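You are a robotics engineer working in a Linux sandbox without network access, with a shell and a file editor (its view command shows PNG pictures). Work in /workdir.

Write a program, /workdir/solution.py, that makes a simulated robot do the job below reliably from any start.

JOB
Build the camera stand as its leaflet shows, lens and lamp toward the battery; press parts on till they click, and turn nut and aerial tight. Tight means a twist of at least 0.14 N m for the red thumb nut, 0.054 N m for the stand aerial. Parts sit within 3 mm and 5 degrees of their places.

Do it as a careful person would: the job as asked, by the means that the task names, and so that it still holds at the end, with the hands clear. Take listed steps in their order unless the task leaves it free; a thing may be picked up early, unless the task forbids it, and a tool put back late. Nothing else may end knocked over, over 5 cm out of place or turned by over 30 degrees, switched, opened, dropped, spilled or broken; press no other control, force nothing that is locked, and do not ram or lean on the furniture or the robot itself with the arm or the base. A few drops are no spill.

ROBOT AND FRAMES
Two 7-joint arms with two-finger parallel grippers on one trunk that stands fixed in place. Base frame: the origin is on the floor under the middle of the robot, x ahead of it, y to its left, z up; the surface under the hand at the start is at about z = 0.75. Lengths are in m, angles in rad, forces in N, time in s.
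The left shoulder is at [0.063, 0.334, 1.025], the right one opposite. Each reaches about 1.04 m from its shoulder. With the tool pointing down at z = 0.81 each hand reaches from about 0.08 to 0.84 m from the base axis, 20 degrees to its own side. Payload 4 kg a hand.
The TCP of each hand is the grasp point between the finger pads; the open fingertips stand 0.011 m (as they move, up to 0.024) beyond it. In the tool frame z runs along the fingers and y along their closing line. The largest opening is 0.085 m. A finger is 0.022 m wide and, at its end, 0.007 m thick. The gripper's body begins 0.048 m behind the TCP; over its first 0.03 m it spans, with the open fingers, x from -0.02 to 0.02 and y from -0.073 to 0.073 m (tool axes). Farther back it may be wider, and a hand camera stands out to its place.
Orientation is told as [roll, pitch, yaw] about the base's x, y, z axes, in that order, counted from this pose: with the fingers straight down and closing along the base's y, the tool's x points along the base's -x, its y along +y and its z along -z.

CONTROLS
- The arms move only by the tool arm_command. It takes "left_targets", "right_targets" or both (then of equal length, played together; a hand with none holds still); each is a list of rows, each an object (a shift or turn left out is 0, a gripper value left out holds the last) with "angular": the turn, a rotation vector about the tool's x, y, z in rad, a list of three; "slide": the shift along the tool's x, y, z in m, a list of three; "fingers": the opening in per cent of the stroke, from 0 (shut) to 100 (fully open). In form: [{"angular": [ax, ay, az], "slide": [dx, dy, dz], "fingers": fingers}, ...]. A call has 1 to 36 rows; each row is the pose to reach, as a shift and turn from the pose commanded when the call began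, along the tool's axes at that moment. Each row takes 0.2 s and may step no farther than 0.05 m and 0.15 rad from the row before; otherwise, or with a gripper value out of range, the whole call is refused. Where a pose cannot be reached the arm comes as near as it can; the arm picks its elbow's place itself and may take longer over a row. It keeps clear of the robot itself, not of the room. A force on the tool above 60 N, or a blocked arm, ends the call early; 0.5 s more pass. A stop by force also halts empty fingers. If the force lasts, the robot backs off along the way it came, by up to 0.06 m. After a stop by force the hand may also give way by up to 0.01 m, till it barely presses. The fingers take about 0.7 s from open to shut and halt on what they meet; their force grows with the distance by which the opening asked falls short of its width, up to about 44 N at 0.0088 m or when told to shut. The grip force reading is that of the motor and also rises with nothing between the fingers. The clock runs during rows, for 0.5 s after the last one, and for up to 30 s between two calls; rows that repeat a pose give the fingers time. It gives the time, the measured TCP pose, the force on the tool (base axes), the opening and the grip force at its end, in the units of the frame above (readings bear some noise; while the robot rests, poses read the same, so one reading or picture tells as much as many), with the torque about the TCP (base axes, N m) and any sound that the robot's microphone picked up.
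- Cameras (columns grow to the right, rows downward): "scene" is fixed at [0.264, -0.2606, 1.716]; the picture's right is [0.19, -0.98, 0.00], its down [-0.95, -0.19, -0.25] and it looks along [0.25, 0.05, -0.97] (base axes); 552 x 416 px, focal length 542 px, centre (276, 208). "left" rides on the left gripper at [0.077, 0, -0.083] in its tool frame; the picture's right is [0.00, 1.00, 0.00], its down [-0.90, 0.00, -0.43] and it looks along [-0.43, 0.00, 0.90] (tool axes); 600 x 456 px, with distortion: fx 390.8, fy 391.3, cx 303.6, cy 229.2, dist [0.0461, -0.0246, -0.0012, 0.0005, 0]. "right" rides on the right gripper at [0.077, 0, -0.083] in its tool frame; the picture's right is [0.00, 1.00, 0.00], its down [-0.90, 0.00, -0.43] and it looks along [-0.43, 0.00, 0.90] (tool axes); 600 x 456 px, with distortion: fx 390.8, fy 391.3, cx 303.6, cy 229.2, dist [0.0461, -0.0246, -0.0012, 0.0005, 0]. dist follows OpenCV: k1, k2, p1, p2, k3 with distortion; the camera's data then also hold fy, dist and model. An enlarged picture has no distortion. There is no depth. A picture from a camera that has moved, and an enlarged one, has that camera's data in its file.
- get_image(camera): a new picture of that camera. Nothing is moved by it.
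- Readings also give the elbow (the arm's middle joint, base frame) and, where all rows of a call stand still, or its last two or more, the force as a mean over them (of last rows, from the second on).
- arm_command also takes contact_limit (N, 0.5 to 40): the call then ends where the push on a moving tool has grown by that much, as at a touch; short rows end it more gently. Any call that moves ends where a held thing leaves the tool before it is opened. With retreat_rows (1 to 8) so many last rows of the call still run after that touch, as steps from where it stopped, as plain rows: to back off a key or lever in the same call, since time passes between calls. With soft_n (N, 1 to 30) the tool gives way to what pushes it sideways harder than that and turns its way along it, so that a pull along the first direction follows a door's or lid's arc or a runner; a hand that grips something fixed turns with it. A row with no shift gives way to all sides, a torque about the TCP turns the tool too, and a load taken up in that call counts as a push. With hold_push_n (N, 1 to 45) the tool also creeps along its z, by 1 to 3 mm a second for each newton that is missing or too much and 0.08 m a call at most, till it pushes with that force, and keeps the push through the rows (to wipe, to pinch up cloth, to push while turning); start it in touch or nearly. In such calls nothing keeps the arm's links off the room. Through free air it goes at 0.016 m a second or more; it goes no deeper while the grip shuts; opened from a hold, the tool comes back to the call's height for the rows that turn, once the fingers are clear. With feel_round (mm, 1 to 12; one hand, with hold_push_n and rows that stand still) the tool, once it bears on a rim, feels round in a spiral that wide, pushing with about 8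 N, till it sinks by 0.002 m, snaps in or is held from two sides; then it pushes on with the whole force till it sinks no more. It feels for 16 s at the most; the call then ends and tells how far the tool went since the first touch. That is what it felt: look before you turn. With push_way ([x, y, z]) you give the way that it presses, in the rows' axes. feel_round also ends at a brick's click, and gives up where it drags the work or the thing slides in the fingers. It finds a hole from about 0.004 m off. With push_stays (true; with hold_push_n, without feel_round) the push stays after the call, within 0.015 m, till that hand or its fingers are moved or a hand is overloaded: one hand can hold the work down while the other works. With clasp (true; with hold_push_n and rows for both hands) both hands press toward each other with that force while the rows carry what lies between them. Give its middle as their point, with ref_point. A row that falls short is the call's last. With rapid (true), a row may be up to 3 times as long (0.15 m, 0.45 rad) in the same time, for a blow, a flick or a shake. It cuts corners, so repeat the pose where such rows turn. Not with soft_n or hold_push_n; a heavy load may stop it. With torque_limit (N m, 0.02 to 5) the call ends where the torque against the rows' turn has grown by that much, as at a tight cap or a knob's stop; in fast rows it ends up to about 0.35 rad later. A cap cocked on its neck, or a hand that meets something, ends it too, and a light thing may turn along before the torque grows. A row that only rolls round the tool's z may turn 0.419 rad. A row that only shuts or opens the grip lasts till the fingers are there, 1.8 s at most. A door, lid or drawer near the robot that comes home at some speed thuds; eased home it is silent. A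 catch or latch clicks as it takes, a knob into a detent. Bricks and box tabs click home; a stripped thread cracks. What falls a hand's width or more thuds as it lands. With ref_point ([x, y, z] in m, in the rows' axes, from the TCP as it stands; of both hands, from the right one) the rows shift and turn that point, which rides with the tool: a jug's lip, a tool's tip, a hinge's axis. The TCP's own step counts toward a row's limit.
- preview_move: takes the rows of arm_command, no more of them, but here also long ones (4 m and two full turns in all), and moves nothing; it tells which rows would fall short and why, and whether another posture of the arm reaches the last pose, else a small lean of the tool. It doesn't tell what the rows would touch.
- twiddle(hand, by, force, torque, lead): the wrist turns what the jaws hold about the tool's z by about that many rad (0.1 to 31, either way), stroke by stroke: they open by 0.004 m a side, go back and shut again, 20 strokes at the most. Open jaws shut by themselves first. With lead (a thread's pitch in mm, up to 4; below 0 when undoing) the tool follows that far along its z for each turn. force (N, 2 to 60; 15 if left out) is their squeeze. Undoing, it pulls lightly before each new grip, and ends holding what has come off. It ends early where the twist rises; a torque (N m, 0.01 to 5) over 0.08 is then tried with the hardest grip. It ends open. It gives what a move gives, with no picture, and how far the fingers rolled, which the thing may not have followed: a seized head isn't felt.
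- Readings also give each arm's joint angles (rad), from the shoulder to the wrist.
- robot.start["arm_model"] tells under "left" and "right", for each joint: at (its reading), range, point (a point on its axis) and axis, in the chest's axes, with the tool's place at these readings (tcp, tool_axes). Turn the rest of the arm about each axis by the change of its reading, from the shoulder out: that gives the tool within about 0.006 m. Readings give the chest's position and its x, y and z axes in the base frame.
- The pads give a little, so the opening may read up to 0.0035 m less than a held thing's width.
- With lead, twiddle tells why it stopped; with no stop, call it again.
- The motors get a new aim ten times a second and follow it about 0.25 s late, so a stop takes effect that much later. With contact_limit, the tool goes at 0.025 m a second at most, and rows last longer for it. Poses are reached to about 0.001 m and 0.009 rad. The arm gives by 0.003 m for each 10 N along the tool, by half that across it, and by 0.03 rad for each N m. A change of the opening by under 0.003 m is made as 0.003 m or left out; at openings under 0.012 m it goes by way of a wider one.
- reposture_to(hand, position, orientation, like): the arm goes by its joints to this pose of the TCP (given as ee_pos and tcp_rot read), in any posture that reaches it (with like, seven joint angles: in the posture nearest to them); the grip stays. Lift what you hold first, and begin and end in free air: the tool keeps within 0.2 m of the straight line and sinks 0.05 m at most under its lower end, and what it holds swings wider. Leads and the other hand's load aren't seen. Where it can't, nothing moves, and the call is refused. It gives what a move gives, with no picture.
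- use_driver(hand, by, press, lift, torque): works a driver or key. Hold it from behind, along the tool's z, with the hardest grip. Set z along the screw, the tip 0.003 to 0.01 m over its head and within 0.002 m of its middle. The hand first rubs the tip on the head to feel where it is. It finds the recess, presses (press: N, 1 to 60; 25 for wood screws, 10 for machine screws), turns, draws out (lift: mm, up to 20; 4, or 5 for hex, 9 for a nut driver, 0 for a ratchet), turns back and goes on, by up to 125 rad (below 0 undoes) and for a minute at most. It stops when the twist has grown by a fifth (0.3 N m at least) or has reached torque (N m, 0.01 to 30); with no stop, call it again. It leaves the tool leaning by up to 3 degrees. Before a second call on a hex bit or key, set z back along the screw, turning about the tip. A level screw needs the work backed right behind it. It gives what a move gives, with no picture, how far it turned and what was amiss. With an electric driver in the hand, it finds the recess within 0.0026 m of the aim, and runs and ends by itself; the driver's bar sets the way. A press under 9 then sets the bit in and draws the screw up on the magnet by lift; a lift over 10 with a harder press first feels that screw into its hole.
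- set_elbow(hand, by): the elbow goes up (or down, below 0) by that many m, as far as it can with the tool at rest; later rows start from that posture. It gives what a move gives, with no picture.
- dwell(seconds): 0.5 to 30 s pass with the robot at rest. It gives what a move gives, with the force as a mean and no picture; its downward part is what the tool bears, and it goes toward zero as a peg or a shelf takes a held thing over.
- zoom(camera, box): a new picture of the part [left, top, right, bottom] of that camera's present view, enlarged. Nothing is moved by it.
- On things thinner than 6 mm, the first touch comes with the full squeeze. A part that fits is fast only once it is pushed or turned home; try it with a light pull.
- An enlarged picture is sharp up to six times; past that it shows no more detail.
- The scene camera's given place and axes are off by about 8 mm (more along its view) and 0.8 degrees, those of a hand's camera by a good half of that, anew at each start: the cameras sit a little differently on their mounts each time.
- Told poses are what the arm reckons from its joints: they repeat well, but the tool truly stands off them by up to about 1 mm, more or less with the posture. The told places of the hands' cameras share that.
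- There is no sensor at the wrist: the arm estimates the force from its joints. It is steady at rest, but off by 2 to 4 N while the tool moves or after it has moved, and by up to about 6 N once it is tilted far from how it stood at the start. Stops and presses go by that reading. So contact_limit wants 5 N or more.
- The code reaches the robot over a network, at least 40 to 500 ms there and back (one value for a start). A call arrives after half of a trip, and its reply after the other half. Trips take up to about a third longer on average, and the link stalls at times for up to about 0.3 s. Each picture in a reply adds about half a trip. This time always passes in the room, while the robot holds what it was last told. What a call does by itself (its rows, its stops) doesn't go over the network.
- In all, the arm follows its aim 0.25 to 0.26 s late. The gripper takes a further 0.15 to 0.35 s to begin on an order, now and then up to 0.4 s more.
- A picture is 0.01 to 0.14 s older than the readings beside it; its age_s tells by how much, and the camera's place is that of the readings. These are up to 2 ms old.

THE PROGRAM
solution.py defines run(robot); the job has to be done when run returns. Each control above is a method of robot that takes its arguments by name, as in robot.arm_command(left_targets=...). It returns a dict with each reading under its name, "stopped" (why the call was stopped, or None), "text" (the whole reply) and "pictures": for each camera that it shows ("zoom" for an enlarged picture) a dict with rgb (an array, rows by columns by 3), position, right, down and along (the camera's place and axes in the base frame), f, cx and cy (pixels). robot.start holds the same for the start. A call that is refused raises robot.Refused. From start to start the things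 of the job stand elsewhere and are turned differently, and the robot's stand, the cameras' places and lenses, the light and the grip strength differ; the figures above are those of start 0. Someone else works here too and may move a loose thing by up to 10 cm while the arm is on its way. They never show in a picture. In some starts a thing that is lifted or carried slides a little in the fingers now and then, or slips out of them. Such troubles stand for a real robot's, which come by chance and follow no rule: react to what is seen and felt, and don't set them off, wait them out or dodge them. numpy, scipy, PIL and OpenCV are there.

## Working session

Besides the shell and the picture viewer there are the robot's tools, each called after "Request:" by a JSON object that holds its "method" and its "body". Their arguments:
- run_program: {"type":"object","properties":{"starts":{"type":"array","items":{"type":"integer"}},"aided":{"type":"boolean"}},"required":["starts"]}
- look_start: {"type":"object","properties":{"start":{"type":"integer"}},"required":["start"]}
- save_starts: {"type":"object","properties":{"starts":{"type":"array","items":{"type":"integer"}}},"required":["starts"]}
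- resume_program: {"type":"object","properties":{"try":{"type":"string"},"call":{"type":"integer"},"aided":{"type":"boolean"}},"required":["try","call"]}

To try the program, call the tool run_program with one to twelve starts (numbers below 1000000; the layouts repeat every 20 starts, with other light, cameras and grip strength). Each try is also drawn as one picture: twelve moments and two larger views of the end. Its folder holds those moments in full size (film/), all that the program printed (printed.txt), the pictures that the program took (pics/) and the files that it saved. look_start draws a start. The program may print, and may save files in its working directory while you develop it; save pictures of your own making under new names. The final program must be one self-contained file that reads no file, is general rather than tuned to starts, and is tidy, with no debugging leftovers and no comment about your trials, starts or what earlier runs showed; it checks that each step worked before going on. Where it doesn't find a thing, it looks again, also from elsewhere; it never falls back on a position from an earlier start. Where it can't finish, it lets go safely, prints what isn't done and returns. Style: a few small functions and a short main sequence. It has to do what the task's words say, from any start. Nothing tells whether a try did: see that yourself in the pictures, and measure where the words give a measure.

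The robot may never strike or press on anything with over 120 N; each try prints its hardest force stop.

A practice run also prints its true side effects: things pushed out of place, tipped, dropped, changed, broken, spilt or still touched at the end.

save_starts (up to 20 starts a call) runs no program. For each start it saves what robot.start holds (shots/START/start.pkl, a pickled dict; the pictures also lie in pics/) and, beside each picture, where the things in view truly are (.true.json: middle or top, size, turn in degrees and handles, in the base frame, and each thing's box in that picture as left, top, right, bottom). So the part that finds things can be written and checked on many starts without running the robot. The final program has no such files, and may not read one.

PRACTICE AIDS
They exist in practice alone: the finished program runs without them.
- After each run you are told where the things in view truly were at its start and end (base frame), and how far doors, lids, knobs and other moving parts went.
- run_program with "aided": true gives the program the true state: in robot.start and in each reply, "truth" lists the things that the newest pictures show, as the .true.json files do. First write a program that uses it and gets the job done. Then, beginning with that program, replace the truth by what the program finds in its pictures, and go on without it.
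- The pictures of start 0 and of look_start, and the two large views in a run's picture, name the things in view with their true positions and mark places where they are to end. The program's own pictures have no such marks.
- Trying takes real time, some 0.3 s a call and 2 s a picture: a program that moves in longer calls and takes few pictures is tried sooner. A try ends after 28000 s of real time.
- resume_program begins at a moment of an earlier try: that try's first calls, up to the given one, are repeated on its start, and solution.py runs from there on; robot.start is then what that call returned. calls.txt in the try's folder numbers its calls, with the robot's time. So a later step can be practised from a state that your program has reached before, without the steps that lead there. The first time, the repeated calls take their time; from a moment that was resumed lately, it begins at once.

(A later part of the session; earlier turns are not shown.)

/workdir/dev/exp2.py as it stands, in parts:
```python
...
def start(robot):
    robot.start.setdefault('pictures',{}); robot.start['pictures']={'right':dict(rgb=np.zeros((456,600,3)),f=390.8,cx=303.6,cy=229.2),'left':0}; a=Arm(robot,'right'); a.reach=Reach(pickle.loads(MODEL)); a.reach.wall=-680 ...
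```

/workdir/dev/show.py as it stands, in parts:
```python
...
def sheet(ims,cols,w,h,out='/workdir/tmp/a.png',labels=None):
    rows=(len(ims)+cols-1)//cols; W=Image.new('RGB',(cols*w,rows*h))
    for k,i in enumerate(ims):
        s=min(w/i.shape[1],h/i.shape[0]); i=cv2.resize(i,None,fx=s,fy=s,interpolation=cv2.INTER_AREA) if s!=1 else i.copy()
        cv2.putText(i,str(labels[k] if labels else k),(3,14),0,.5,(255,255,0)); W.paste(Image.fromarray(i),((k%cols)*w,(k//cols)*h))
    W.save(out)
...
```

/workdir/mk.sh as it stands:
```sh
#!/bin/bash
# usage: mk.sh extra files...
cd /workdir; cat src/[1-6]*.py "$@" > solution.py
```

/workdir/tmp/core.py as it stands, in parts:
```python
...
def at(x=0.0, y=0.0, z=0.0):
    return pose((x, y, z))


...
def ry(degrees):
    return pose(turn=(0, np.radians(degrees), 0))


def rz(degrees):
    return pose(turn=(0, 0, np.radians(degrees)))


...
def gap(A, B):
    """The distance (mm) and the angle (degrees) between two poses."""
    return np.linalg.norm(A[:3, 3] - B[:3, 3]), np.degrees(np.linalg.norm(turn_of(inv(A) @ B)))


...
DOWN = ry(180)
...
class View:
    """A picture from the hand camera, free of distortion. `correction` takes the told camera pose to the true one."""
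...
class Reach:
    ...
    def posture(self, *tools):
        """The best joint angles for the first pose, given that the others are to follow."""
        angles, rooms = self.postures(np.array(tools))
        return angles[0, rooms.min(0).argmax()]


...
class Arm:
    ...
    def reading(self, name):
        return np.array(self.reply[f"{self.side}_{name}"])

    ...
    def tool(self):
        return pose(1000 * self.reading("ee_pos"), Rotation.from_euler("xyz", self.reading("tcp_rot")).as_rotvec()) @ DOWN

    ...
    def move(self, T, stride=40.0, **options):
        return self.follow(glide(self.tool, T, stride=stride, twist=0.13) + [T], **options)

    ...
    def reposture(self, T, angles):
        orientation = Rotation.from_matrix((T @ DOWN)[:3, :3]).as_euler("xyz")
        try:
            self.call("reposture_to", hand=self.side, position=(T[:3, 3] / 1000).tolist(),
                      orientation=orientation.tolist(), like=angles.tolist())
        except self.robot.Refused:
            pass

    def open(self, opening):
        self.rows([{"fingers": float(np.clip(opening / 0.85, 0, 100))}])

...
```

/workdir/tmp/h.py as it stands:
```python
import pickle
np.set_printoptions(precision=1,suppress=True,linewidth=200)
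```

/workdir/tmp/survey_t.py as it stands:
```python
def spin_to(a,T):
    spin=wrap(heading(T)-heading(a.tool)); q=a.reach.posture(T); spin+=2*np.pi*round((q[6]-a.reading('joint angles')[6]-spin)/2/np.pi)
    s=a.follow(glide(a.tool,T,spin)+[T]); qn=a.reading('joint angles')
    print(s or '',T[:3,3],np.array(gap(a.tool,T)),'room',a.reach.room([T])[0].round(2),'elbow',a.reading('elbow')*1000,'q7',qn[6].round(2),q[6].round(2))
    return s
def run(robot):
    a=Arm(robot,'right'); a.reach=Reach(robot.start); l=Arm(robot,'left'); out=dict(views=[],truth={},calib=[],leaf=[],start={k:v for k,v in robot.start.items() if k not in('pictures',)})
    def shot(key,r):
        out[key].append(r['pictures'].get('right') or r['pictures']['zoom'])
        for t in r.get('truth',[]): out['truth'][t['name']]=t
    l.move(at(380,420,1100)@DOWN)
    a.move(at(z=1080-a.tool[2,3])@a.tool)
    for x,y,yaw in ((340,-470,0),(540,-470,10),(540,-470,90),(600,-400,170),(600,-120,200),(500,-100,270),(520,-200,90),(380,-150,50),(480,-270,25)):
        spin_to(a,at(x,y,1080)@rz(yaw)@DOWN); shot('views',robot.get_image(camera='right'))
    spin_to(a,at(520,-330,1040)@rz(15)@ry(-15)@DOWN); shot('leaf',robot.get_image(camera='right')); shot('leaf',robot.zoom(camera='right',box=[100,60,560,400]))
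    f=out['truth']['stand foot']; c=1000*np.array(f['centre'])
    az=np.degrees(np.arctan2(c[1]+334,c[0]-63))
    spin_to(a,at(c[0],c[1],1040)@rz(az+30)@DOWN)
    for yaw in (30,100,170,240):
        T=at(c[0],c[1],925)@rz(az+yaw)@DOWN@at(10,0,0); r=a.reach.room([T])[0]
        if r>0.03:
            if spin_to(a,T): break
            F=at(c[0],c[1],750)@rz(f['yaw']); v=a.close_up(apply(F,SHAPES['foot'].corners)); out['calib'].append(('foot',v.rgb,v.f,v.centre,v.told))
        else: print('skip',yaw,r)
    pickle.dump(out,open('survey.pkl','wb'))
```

```bash
cd /workdir && python3 -c "
import pickle,numpy as np,glob
np.set_printoptions(precision=2,suppress=True,linewidth=200)
for s in sorted(int(p.split('/')[1]) for p in glob.glob('shots/*/start.pkl')):
    d=pickle.load(open(f'shots/{s}/start.pkl','rb')); print(s,np.array(d['right_joint angles']),np.array(d['right_ee_pos']),np.array(d['right_elbow']),np.array(d['left_joint angles']))
print(np.array(d['arm_model']['right']['range']))
"; head -50 runs/025_start13/calls.txt
```

```text
0 [-0.01  0.28  0.65  1.51 -0.17  1.41 -2.48] [ 0.43 -0.52  1.07] [ 0.18 -0.34  1.43] [ 0.7   0.33 -0.08  1.51  0.03  1.3   2.35]
1 [ 0.64  0.36  1.28  1.53 -0.35  1.51 -2.49] [ 0.45 -0.43  1.08] [ 0.19 -0.24  1.42] [ 0.32  0.56  1.1   1.4  -0.5   1.48 -2.38]
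2 [-0.22  0.49  0.5   1.42 -0.23  1.29 -2.4 ] [ 0.48 -0.58  1.  ] [ 0.25 -0.38  1.4 ] [0.85 0.44 0.   1.42 0.   1.28 2.29]
3 [ 0.39  0.38  0.93  1.61 -0.31  1.31 -2.56] [ 0.47 -0.44  1.02] [ 0.21 -0.28  1.41] [ 0.24  0.42 -0.47  1.44  0.19  1.33  2.43]
4 [ 0.06  0.48  0.75  1.41 -0.33  1.38 -2.44] [ 0.5  -0.52  1.03] [ 0.26 -0.33  1.4 ] [ 0.44  0.33 -0.44  1.46  0.14  1.38  2.25]
5 [-0.01  0.05  0.48  1.69 -0.02  1.41 -2.65] [ 0.36 -0.48  1.08] [ 0.09 -0.34  1.45] [ 0.58  0.81 -0.27  0.6   0.19  1.75  2.41]
6 [-0.01  0.08  0.49  1.64 -0.04  1.44 -2.64] [ 0.37 -0.48  1.09] [ 0.1  -0.34  1.44] [ 0.8   0.35 -0.01  1.28  0.01  1.5   2.33]
7 [ 0.02  0.32  0.74  1.37 -0.21  1.53 -2.44] [ 0.44 -0.53  1.1 ] [ 0.2  -0.34  1.42] [ 0.39  0.67 -0.38  0.83  0.23  1.68  2.47]
8 [-0.3   0.06  0.32  1.77 -0.02  1.32 -2.52] [ 0.33 -0.51  1.06] [ 0.08 -0.34  1.44] [ 0.77  0.37 -0.06  1.41  0.02  1.36  2.31]
9 [-0.41  0.49  0.39  1.39 -0.19  1.3  -2.33] [ 0.45 -0.63  1.  ] [ 0.24 -0.42  1.4 ] [ 0.09  0.43  0.57  1.37 -0.23  1.41 -2.67]
10 [-0.13  0.39  0.57  1.49 -0.21  1.33 -2.42] [ 0.45 -0.55  1.03] [ 0.22 -0.36  1.41] [ 0.76  0.44 -0.12  1.45  0.05  1.26  2.25]
11 [ 0.49  0.38  1.16  1.51 -0.35  1.48 -2.47] [ 0.45 -0.45  1.07] [ 0.2  -0.26  1.41] [ 0.69  0.35 -0.13  1.5   0.04  1.29  2.32]
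12 [ 0.66  0.52  1.13  1.52 -0.47  1.4  -2.64] [ 0.51 -0.35  1.02] [ 0.23 -0.21  1.39] [ 0.28  0.63 -0.49  0.94  0.28  1.62  2.47]
13 [ 1.97 -0.65  1.31  1.67  0.63  1.64  2.47] [ 0.41 -0.36  1.08] [ 0.17 -0.56  1.36] [ 0.66  0.34 -0.13  1.55  0.05  1.25  2.33]
14 [ 0.49  0.3   1.06  1.48 -0.26  1.52 -2.58] [ 0.45 -0.44  1.1 ] [ 0.18 -0.28  1.43] [0.87 0.43 0.   1.18 0.   1.54 2.27]
15 [ 0.3   0.19  0.86  1.58 -0.14  1.43 -2.57] [ 0.41 -0.48  1.08] [ 0.14 -0.31  1.44] [ 0.56  0.73 -0.14  0.69  0.1   1.73  2.49]
16 [-0.2   0.32  0.54  1.32 -0.16  1.54 -2.42] [ 0.43 -0.57  1.1 ] [ 0.19 -0.36  1.42] [ 0.44  0.68 -0.29  0.77  0.18  1.71  2.49]
17 [ 0.68  0.59  1.44  1.58 -0.58  1.49 -2.35] [ 0.48 -0.41  1.03] [ 0.25 -0.19  1.37] [ 0.34  0.61 -0.36  0.9   0.2   1.65  2.52]
18 [ 0.01  0.47  0.77  1.37 -0.32  1.43 -2.4 ] [ 0.49 -0.54  1.04] [ 0.26 -0.33  1.4 ] [ 0.47  0.38 -0.45  1.48  0.17  1.31  2.21]
19 [ 0.72  0.46  1.22  1.42 -0.43  1.55 -2.67] [ 0.49 -0.35  1.08] [ 0.21 -0.21  1.4 ] [ 0.43  0.35 -0.45  1.51  0.15  1.32  2.24]
20 [-0.01  0.39  0.66  1.45 -0.24  1.38 -2.46] [ 0.47 -0.53  1.04] [ 0.22 -0.34  1.41] [ 0.56  0.42 -0.39  1.43  0.16  1.33  2.18]
21 [-0.08  0.56  0.71  1.24 -0.36  1.47 -2.39] [ 0.52 -0.56  1.03] [ 0.29 -0.36  1.38] [ 0.75  0.38 -0.07  1.48  0.03  1.28  2.31]
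22 [ 0.13  0.16  0.65  1.54 -0.1   1.47 -2.61] [ 0.4  -0.48  1.1 ] [ 0.13 -0.33  1.44] [ 0.7   0.43 -0.21  1.41  0.09  1.31  2.23]
23 [-0.87  0.54 -1.5   1.49  0.53  1.6   2.54] [ 0.44 -0.32  1.09] [ 0.19 -0.5   1.39] [ 0.44  0.66 -0.27  0.84  0.16  1.65  2.5 ]
24 [ 0.49  0.38  0.97  1.5  -0.31  1.42 -2.65] [ 0.48 -0.4   1.06] [ 0.2  -0.26  1.41] [ 0.43  0.68 -0.32  0.79  0.2   1.69  2.49]
25 [-0.14  0.52  0.57  1.39 -0.28  1.31 -2.42] [ 0.5  -0.56  1.  ] [ 0.27 -0.37  1.39] [ 0.18  0.49  0.82  1.42 -0.36  1.39 -2.49]
40 [ 0.01  0.55  0.73  1.32 -0.36  1.41 -2.44] [ 0.52 -0.53  1.02] [ 0.28 -0.33  1.38] [ 0.16  0.52  0.84  1.49 -0.39  1.31 -2.43]
41 [ 0.38  0.27  0.9   1.58 -0.22  1.39 -2.61] [ 0.44 -0.44  1.06] [ 0.17 -0.29  1.43] [ 0.19  0.49  0.82  1.42 -0.36  1.39 -2.5 ]
62 [-0.18  0.12  0.46  1.56 -0.05  1.47 -2.5 ] [ 0.37 -0.53  1.1 ] [ 0.11 -0.35  1.44] [ 0.89  0.41  0.04  1.16 -0.02  1.57  2.29]
63 [ 0.83  0.36  1.28  1.65 -0.35  1.39 -2.65] [ 0.45 -0.36  1.05] [ 0.17 -0.22  1.42] [ 0.4   0.48 -0.35  1.37  0.17  1.32  2.38]
104 [ 2.   -0.63  1.32  1.6   0.61  1.69  2.49] [ 0.41 -0.35  1.1 ] [ 0.17 -0.55  1.37] [ 0.24  0.64 -0.46  1.19  0.28  1.37  2.46]
205 [-0.03  0.53  0.67  1.4  -0.33  1.33 -2.43] [ 0.51 -0.54  1.  ] [ 0.27 -0.34  1.39] [ 0.17  0.48  0.82  1.38 -0.35  1.42 -2.5 ]
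[[-3.05  3.05]
 [-2.2   2.2 ]
 [-3.05  3.05]
 [ 0.03  2.53]
 [-3.05  3.05]
 [-2.04  2.04]
 [-3.05  3.05]]
1 5.6 s arm_command
2 6.8 s arm_command
3 11.2 s arm_command
4 15.6 s arm_command
5 18.4 s arm_command
6 18.6 s get_image
7 20.9 s arm_command
8 21.2 s get_image
9 24.5 s arm_command
10 24.8 s get_image
11 28.1 s arm_command
12 28.4 s get_image
13 30.7 s arm_command
14 31.0 s get_image
15 34.0 s arm_command
16 34.2 s get_image
17 38.8 s arm_command
18 40.7 s arm_command
19 41.0 s get_image
20 43.3 s arm_command
21 43.6 s get_image
22 45.5 s arm_command
23 45.8 s get_image
24 47.7 s arm_command
25 48.0 s get_image
26 48.5 s zoom
27 51.6 s arm_command
28 53.0 s arm_command
29 53.4 s zoom
30 56.3 s arm_command
31 56.6 s zoom
32 59.5 s arm_command
33 59.8 s zoom
34 62.2 s arm_command
35 62.5 s zoom
```

```bash
cd /workdir && cat > tmp/v.py <<'EOF'
import sys; sys.path.insert(0,'dev')
from show import *
d=pickle.load(open(sys.argv[1]+'/survey.pkl','rb'))
ims=[View(p,85).rgb for p in d['views']+d['leaf']]+[c[1] for c in d['calib']][:1]
sheet(ims,4,480,365)
EOF
python3 tmp/v.py runs/025_start0
```

```text
(no output)
```

View /workdir/tmp/a.png

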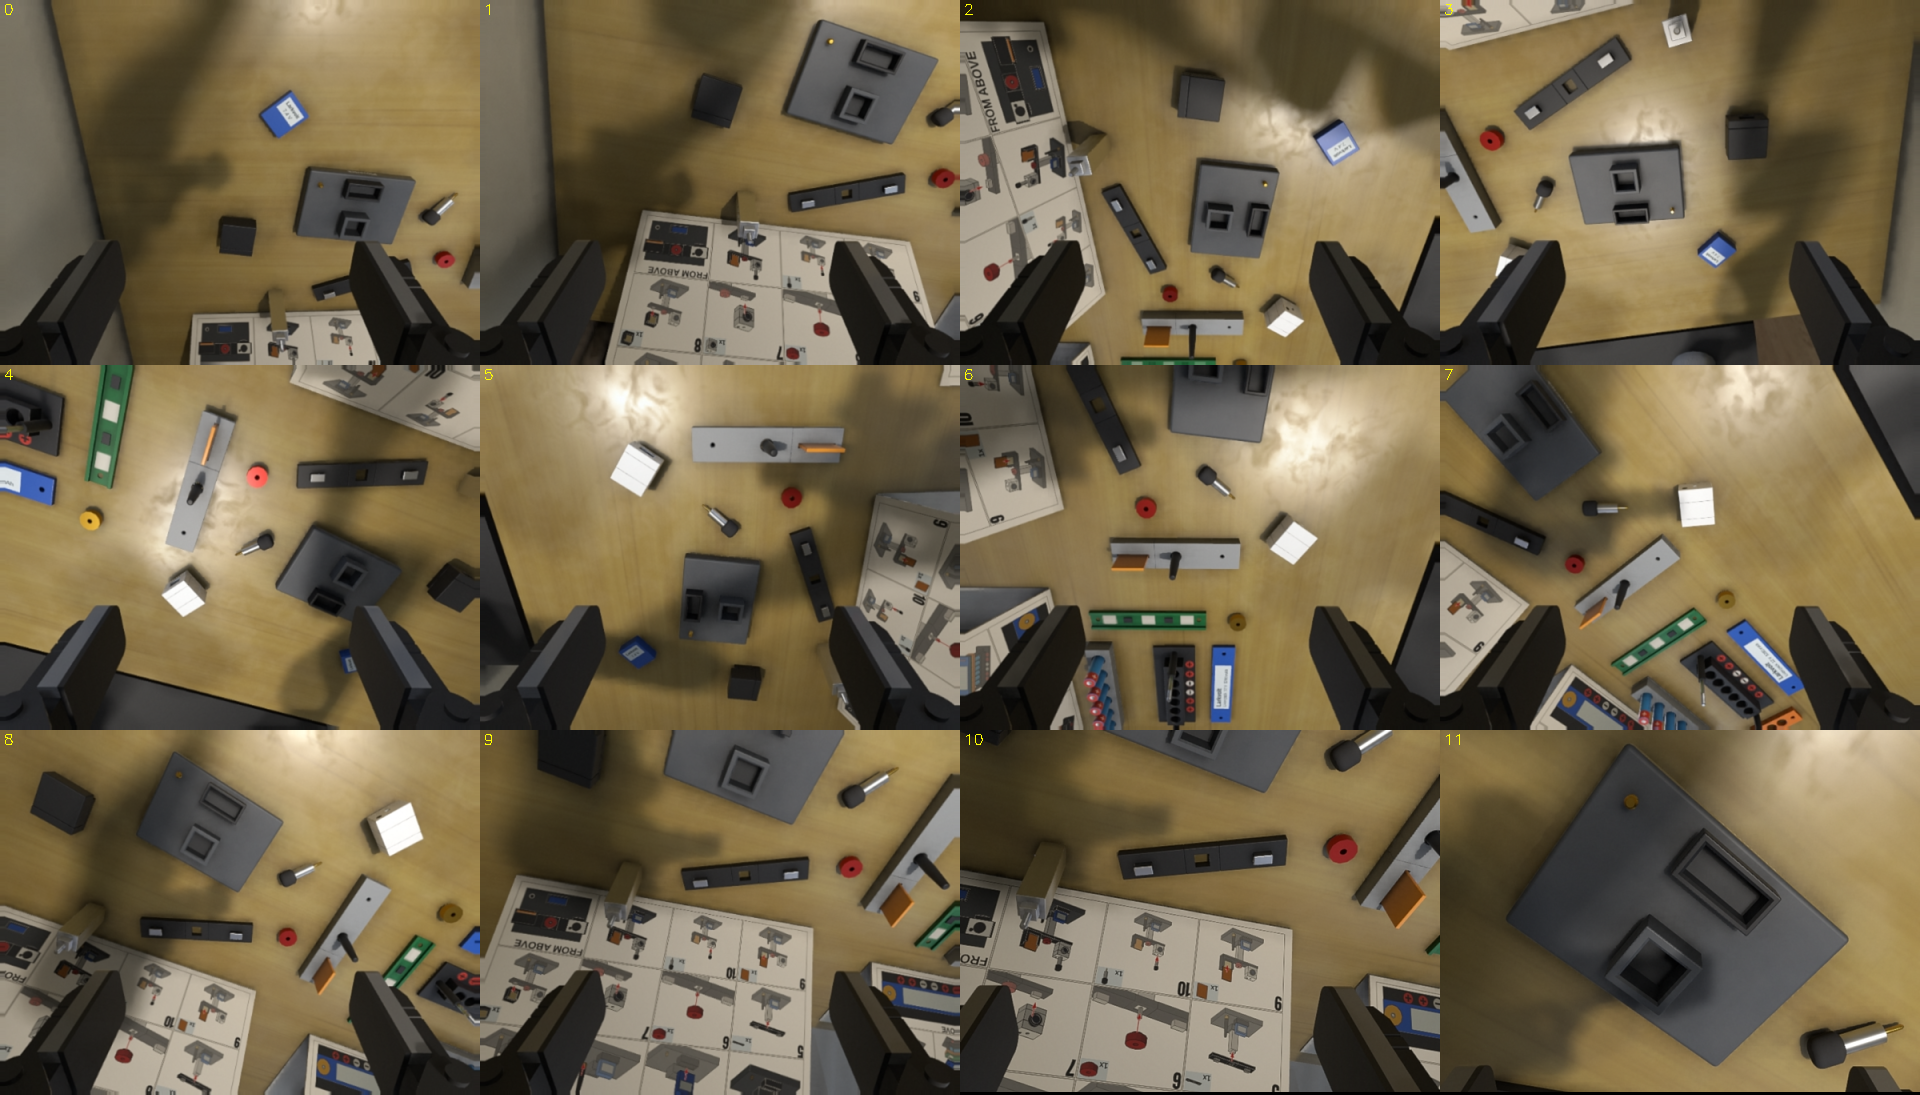

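```bash
cd /workdir && python3 - <<'EOF'
s=open('tmp/survey_t.py').read()
s=s.replace("    a.move(at(z=1080-a.tool[2,3])@a.tool)\n","    a.move(at(z=1080-a.tool[2,3])@a.tool)\n    T=at(400,-380,1080)@rz(25)@DOWN; q=a.reach.posture(T); print(a.reading('joint angles'),q)\n    if np.abs(q-a.reading('joint angles')).max()>1.5: a.reposture(T,q); print('reposture',a.reading('joint angles'),a.reply['t'])\n")
s=s.replace("    print(s or '',T[:3,3]","    if s or gap(a.tool,T)[0]>2 or gap(a.tool,T)[1]>1 or abs(qn[6]-q[6])>0.3: print(s or '',T[:3,3]")
s=s.replace("at(520,-330,1040)@rz(15)@ry(-15)","at(640,-400,1100)@rz(10)@ry(-5)").replace("box=[100,60,560,400]","box=[0,30,420,350]")
open('tmp/survey_t.py','w').write(s)
EOF
./mk.sh tmp/h.py tmp/survey_t.py
```

```text
(no output)
```

Request:
{"method": "run_program", "body": {"starts": [13,23,104], "aided": true}}

```text
start 13: the program ran to its end; ended at 70 s after 34 calls; force stops 0; side effects: none; picture: runs/026_start13/film.png
truly, at the start (base frame, m): stand foot middle [0.346, -0.044, 0.77], turned -110.0 degrees; stand bridge middle [0.587, -0.24, 0.759], turned -70.0 degrees; lamp filter middle [0.615, -0.075, 0.781], turned 0.0 degrees; stand battery middle [0.615, -0.389, 0.758], turned -65.0 degrees; stand aerial middle [0.555, -0.075, 0.791], turned -90.0 degrees; stand column middle [0.499, -0.322, 0.805], turned -81.0 degrees; red thumb nut middle [0.402, -0.309, 0.757], turned 76.0 degrees; stand camera middle [0.69, -0.194, 0.768], turned 38.0 degrees; stand lamp middle [0.422, -0.488, 0.766], turned -57.0 degrees; plug-in microphone middle [0.428, -0.193, 0.759], turned -28.0 degrees; thumb nut middle [0.46, 0.05, 0.757], turned -90.0 degrees; pack cover middle [0.48, 0.2, 0.754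], turned -90.0 degrees; contact board middle [0.605, 0.05, 0.754], turned 0.0 degrees; pack base middle [0.565, 0.2, 0.8], turned -90.0 degrees; battery cell middle [0.69, 0.119, 0.786], turned -90.0 degrees; battery cell middle [0.69, 0.152, 0.786], turned -90.0 degrees
truly, at the end (base frame, m): stand foot middle [0.346, -0.044, 0.77], turned -110.0 degrees; stand bridge middle [0.587, -0.24, 0.759], turned -70.0 degrees; lamp filter middle [0.615, -0.075, 0.781], turned 0.0 degrees; stand battery middle [0.615, -0.389, 0.758], turned -65.0 degrees; stand aerial middle [0.555, -0.075, 0.791], turned -90.0 degrees; stand column middle [0.499, -0.322, 0.805], turned -81.0 degrees; red thumb nut middle [0.402, -0.309, 0.757], turned 76.0 degrees; stand camera middle [0.69, -0.194, 0.768], turned 38.0 degrees; stand lamp middle [0.422, -0.488, 0.766], turned -57.0 degrees; plug-in microphone middle [0.428, -0.193, 0.759], turned -28.0 degrees; thumb nut middle [0.46, 0.05, 0.757], turned -90.0 degrees; pack cover middle [0.48, 0.2, 0.754], turned -90.0 degrees; contact board middle [0.605, 0.05, 0.754], turned 0.0 degrees; pack base middle [0.565, 0.2, 0.8], turned -90.0 degrees; battery cell middle [0.69, 0.119, 0.786], turned -90.0 degrees; battery cell middle [0.69, 0.152, 0.786], turned -90.0 degrees
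[ 2.  -0.7  1.3  1.7  0.6  1.6  2.5] [-0.2  0.1 -0.   1.7  0.   1.4 -2.6]
reposture [-0.   0.1  0.1  1.7 -0.   1.4 -2.5] 22.2
 [ 480. -270. 1080.] [1.5 0.5] room 0.43 elbow [ 173.1 -307.1 1430.1] q7 -2.8 -2.46
 [343.5 -53.7 925. ] [0.5 0.2] room 0.48 elbow [ 181.  -249.7 1420.1] q7 -2.68 -2.31
 [354.1 -38.2 925. ] [0.5 0.2] room 0.5 elbow [ 257.2 -291.  1394.2] q7 -0.55 -0.16
 [343.3 -34.4 925. ] [0.5 0.3] room 0.5 elbow [ 303.1 -316.8 1368.2] q7 0.43 1.03

start 23: the program ran to its end; ended at 62 s after 34 calls; force stops 0; side effects: none; picture: runs/026_start23/film.png
truly, at the start (base frame, m): stand foot middle [0.483, -0.228, 0.77], turned -88.0 degrees; stand bridge middle [0.644, -0.442, 0.759], turned -178.0 degrees; lamp filter middle [0.615, -0.025, 0.781], turned 0.0 degrees; stand battery middle [0.676, -0.294, 0.758], turned 97.0 degrees; stand aerial middle [0.555, -0.025, 0.791], turned -90.0 degrees; stand column middle [0.585, -0.33, 0.805], turned -60.0 degrees; red thumb nut middle [0.667, -0.227, 0.757], turned -116.0 degrees; stand camera middle [0.345, -0.231, 0.768], turned -73.0 degrees; stand lamp middle [0.597, -0.197, 0.766], turned 76.0 degrees; plug-in microphone middle [0.511, -0.058, 0.758], turned -141.0 degrees; thumb nut middle [0.46, 0.1, 0.757], turned -90.0 degrees; contact board middle [0.605, 0.1, 0.754], turned 0.0 degrees; battery cell middle [0.69, 0.169, 0.786], turned -90.0 degrees; battery cell middle [0.69, 0.202, 0.786], turned -90.0 degrees; pack base middle [0.565, 0.25, 0.8], turned -90.0 degrees; battery cell middle [0.69, 0.234, 0.786], turned -90.0 degrees
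truly, at the end (base frame, m): stand foot middle [0.483, -0.228, 0.77], turned -88.0 degrees; stand bridge middle [0.644, -0.442, 0.759], turned -178.0 degrees; lamp filter middle [0.615, -0.025, 0.781], turned 0.0 degrees; stand battery middle [0.676, -0.294, 0.758], turned 97.0 degrees; stand aerial middle [0.555, -0.025, 0.791], turned -90.0 degrees; stand column middle [0.585, -0.33, 0.805], turned -60.0 degrees; red thumb nut middle [0.667, -0.227, 0.757], turned -116.0 degrees; stand camera middle [0.345, -0.231, 0.768], turned -73.0 degrees; stand lamp middle [0.597, -0.197, 0.766], turned 76.0 degrees; plug-in microphone middle [0.511, -0.058, 0.758], turned -141.0 degrees; thumb nut middle [0.46, 0.1, 0.757], turned -90.0 degrees; camera stand leaflet middle [0.848, -0.249, 0.883], turned -91.0 degrees; contact board middle [0.605, 0.1, 0.754], turned 0.0 degrees; pack cover middle [0.48, 0.25, 0.754], turned -90.0 degrees; pack base middle [0.565, 0.25, 0.8], turned -90.0 degrees; battery cell middle [0.69, 0.33, 0.786], turned -90.0 degrees
[-0.9  0.5 -1.5  1.5  0.5  1.6  2.5] [-0.1  0.1  0.   1.7  0.   1.4 -2.6]
reposture [-0.2  0.1 -0.1  1.7  0.   1.4 -2.6] 20.3
 [ 500. -100. 1080.] [1.2 0.3] room 0.5 elbow [ 286.7 -332.9 1379. ] q7 0.76 1.09
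 [ 480. -270. 1080.] [1.5 0.3] room 0.43 elbow [ 173.1 -315.1 1430. ] q7 -2.83 -2.48
 [ 493.  -227.3  925. ] [0.7 0.3] room 0.5 elbow [ 263.9 -374.9 1390. ] q7 -0.49 -0.17
 [ 485.7 -218.4  925. ] [0.7 0.4] room 0.5 elbow [ 283.9 -420.1 1370. ] q7 0.53 1.03

start 104: the program ran to its end; ended at 72 s after 34 calls; force stops 0; side effects: none; picture: runs/026_start104/film.png
truly, at the start (base frame, m): stand foot middle [0.542, -0.271, 0.77], turned -79.0 degrees; stand bridge middle [0.505, -0.48, 0.759], turned -66.0 degrees; lamp filter middle [0.615, -0.075, 0.781], turned 0.0 degrees; stand battery middle [0.396, -0.33, 0.758], turned -75.0 degrees; stand aerial middle [0.555, -0.075, 0.791], turned -90.0 degrees; stand column middle [0.62, -0.479, 0.805], turned -81.0 degrees; red thumb nut middle [0.565, -0.144, 0.757], turned 38.0 degrees; stand camera middle [0.375, -0.058, 0.768], turned -83.0 degrees; stand lamp middle [0.7, -0.394, 0.766], turned 30.0 degrees; plug-in microphone middle [0.42, -0.199, 0.758], turned -166.0 degrees; thumb nut middle [0.46, 0.05, 0.757], turned -90.0 degrees; contact board middle [0.605, 0.05, 0.754], turned 0.0 degrees; battery cell middle [0.69, 0.119, 0.786], turned -90.0 degrees; pack base middle [0.565, 0.2, 0.8], turned -90.0 degrees; battery cell middle [0.69, 0.152, 0.786], turned -90.0 degrees; pack cover middle [0.48, 0.2, 0.754], turned -90.0 degrees
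truly, at the end (base frame, m): stand foot middle [0.542, -0.271, 0.77], turned -79.0 degrees; stand bridge middle [0.505, -0.48, 0.759], turned -66.0 degrees; lamp filter middle [0.615, -0.075, 0.781], turned 0.0 degrees; stand battery middle [0.396, -0.33, 0.758], turned -75.0 degrees; stand aerial middle [0.555, -0.075, 0.791], turned -90.0 degrees; stand column middle [0.62, -0.479, 0.805], turned -81.0 degrees; red thumb nut middle [0.565, -0.144, 0.757], turned 38.0 degrees; stand camera middle [0.375, -0.058, 0.768], turned -83.0 degrees; stand lamp middle [0.7, -0.394, 0.766], turned 30.0 degrees; plug-in microphone middle [0.42, -0.199, 0.758], turned -166.0 degrees; camera stand leaflet middle [0.86, -0.249, 0.883], turned -91.0 degrees; contact board middle [0.605, 0.05, 0.754], turned 0.0 degrees; thumb nut middle [0.46, 0.05, 0.757], turned -90.0 degrees; cell spacer middle [0.605, 0.35, 0.755], turned 0.0 degrees; pack cover middle [0.48, 0.2, 0.754], turned -90.0 degrees; battery cell middle [0.69, 0.119, 0.786], turned -90.0 degrees
[ 2.  -0.6  1.3  1.7  0.6  1.6  2.5] [-0.2  0.1 -0.   1.7 -0.   1.4 -2.6]
reposture [-0.1  0.1  0.1  1.7 -0.   1.4 -2.5] 20.6
 [ 540. -470. 1080.] [2.1 0.4] room 0.48 elbow [ 242.1 -375.8 1401. ] q7 -2.65 -2.51
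 [ 500. -100. 1080.] [1.1 0.4] room 0.5 elbow [ 287.  -334.1 1379.3] q7 0.76 1.09
 [ 480. -270. 1080.] [1.4 0.6] room 0.43 elbow [ 173.9 -315.  1428.9] q7 -2.82 -2.46
 [ 552.  -271.4  925. ] [0.6 0.1] room 0.5 elbow [ 296.  -397.9 1365.9] q7 -0.49 -0.16
 [ 545.8 -261.8  925. ] [0.7 0.2] room 0.5 elbow [ 310.1 -442.  1344. ] q7 0.54 1.04
```

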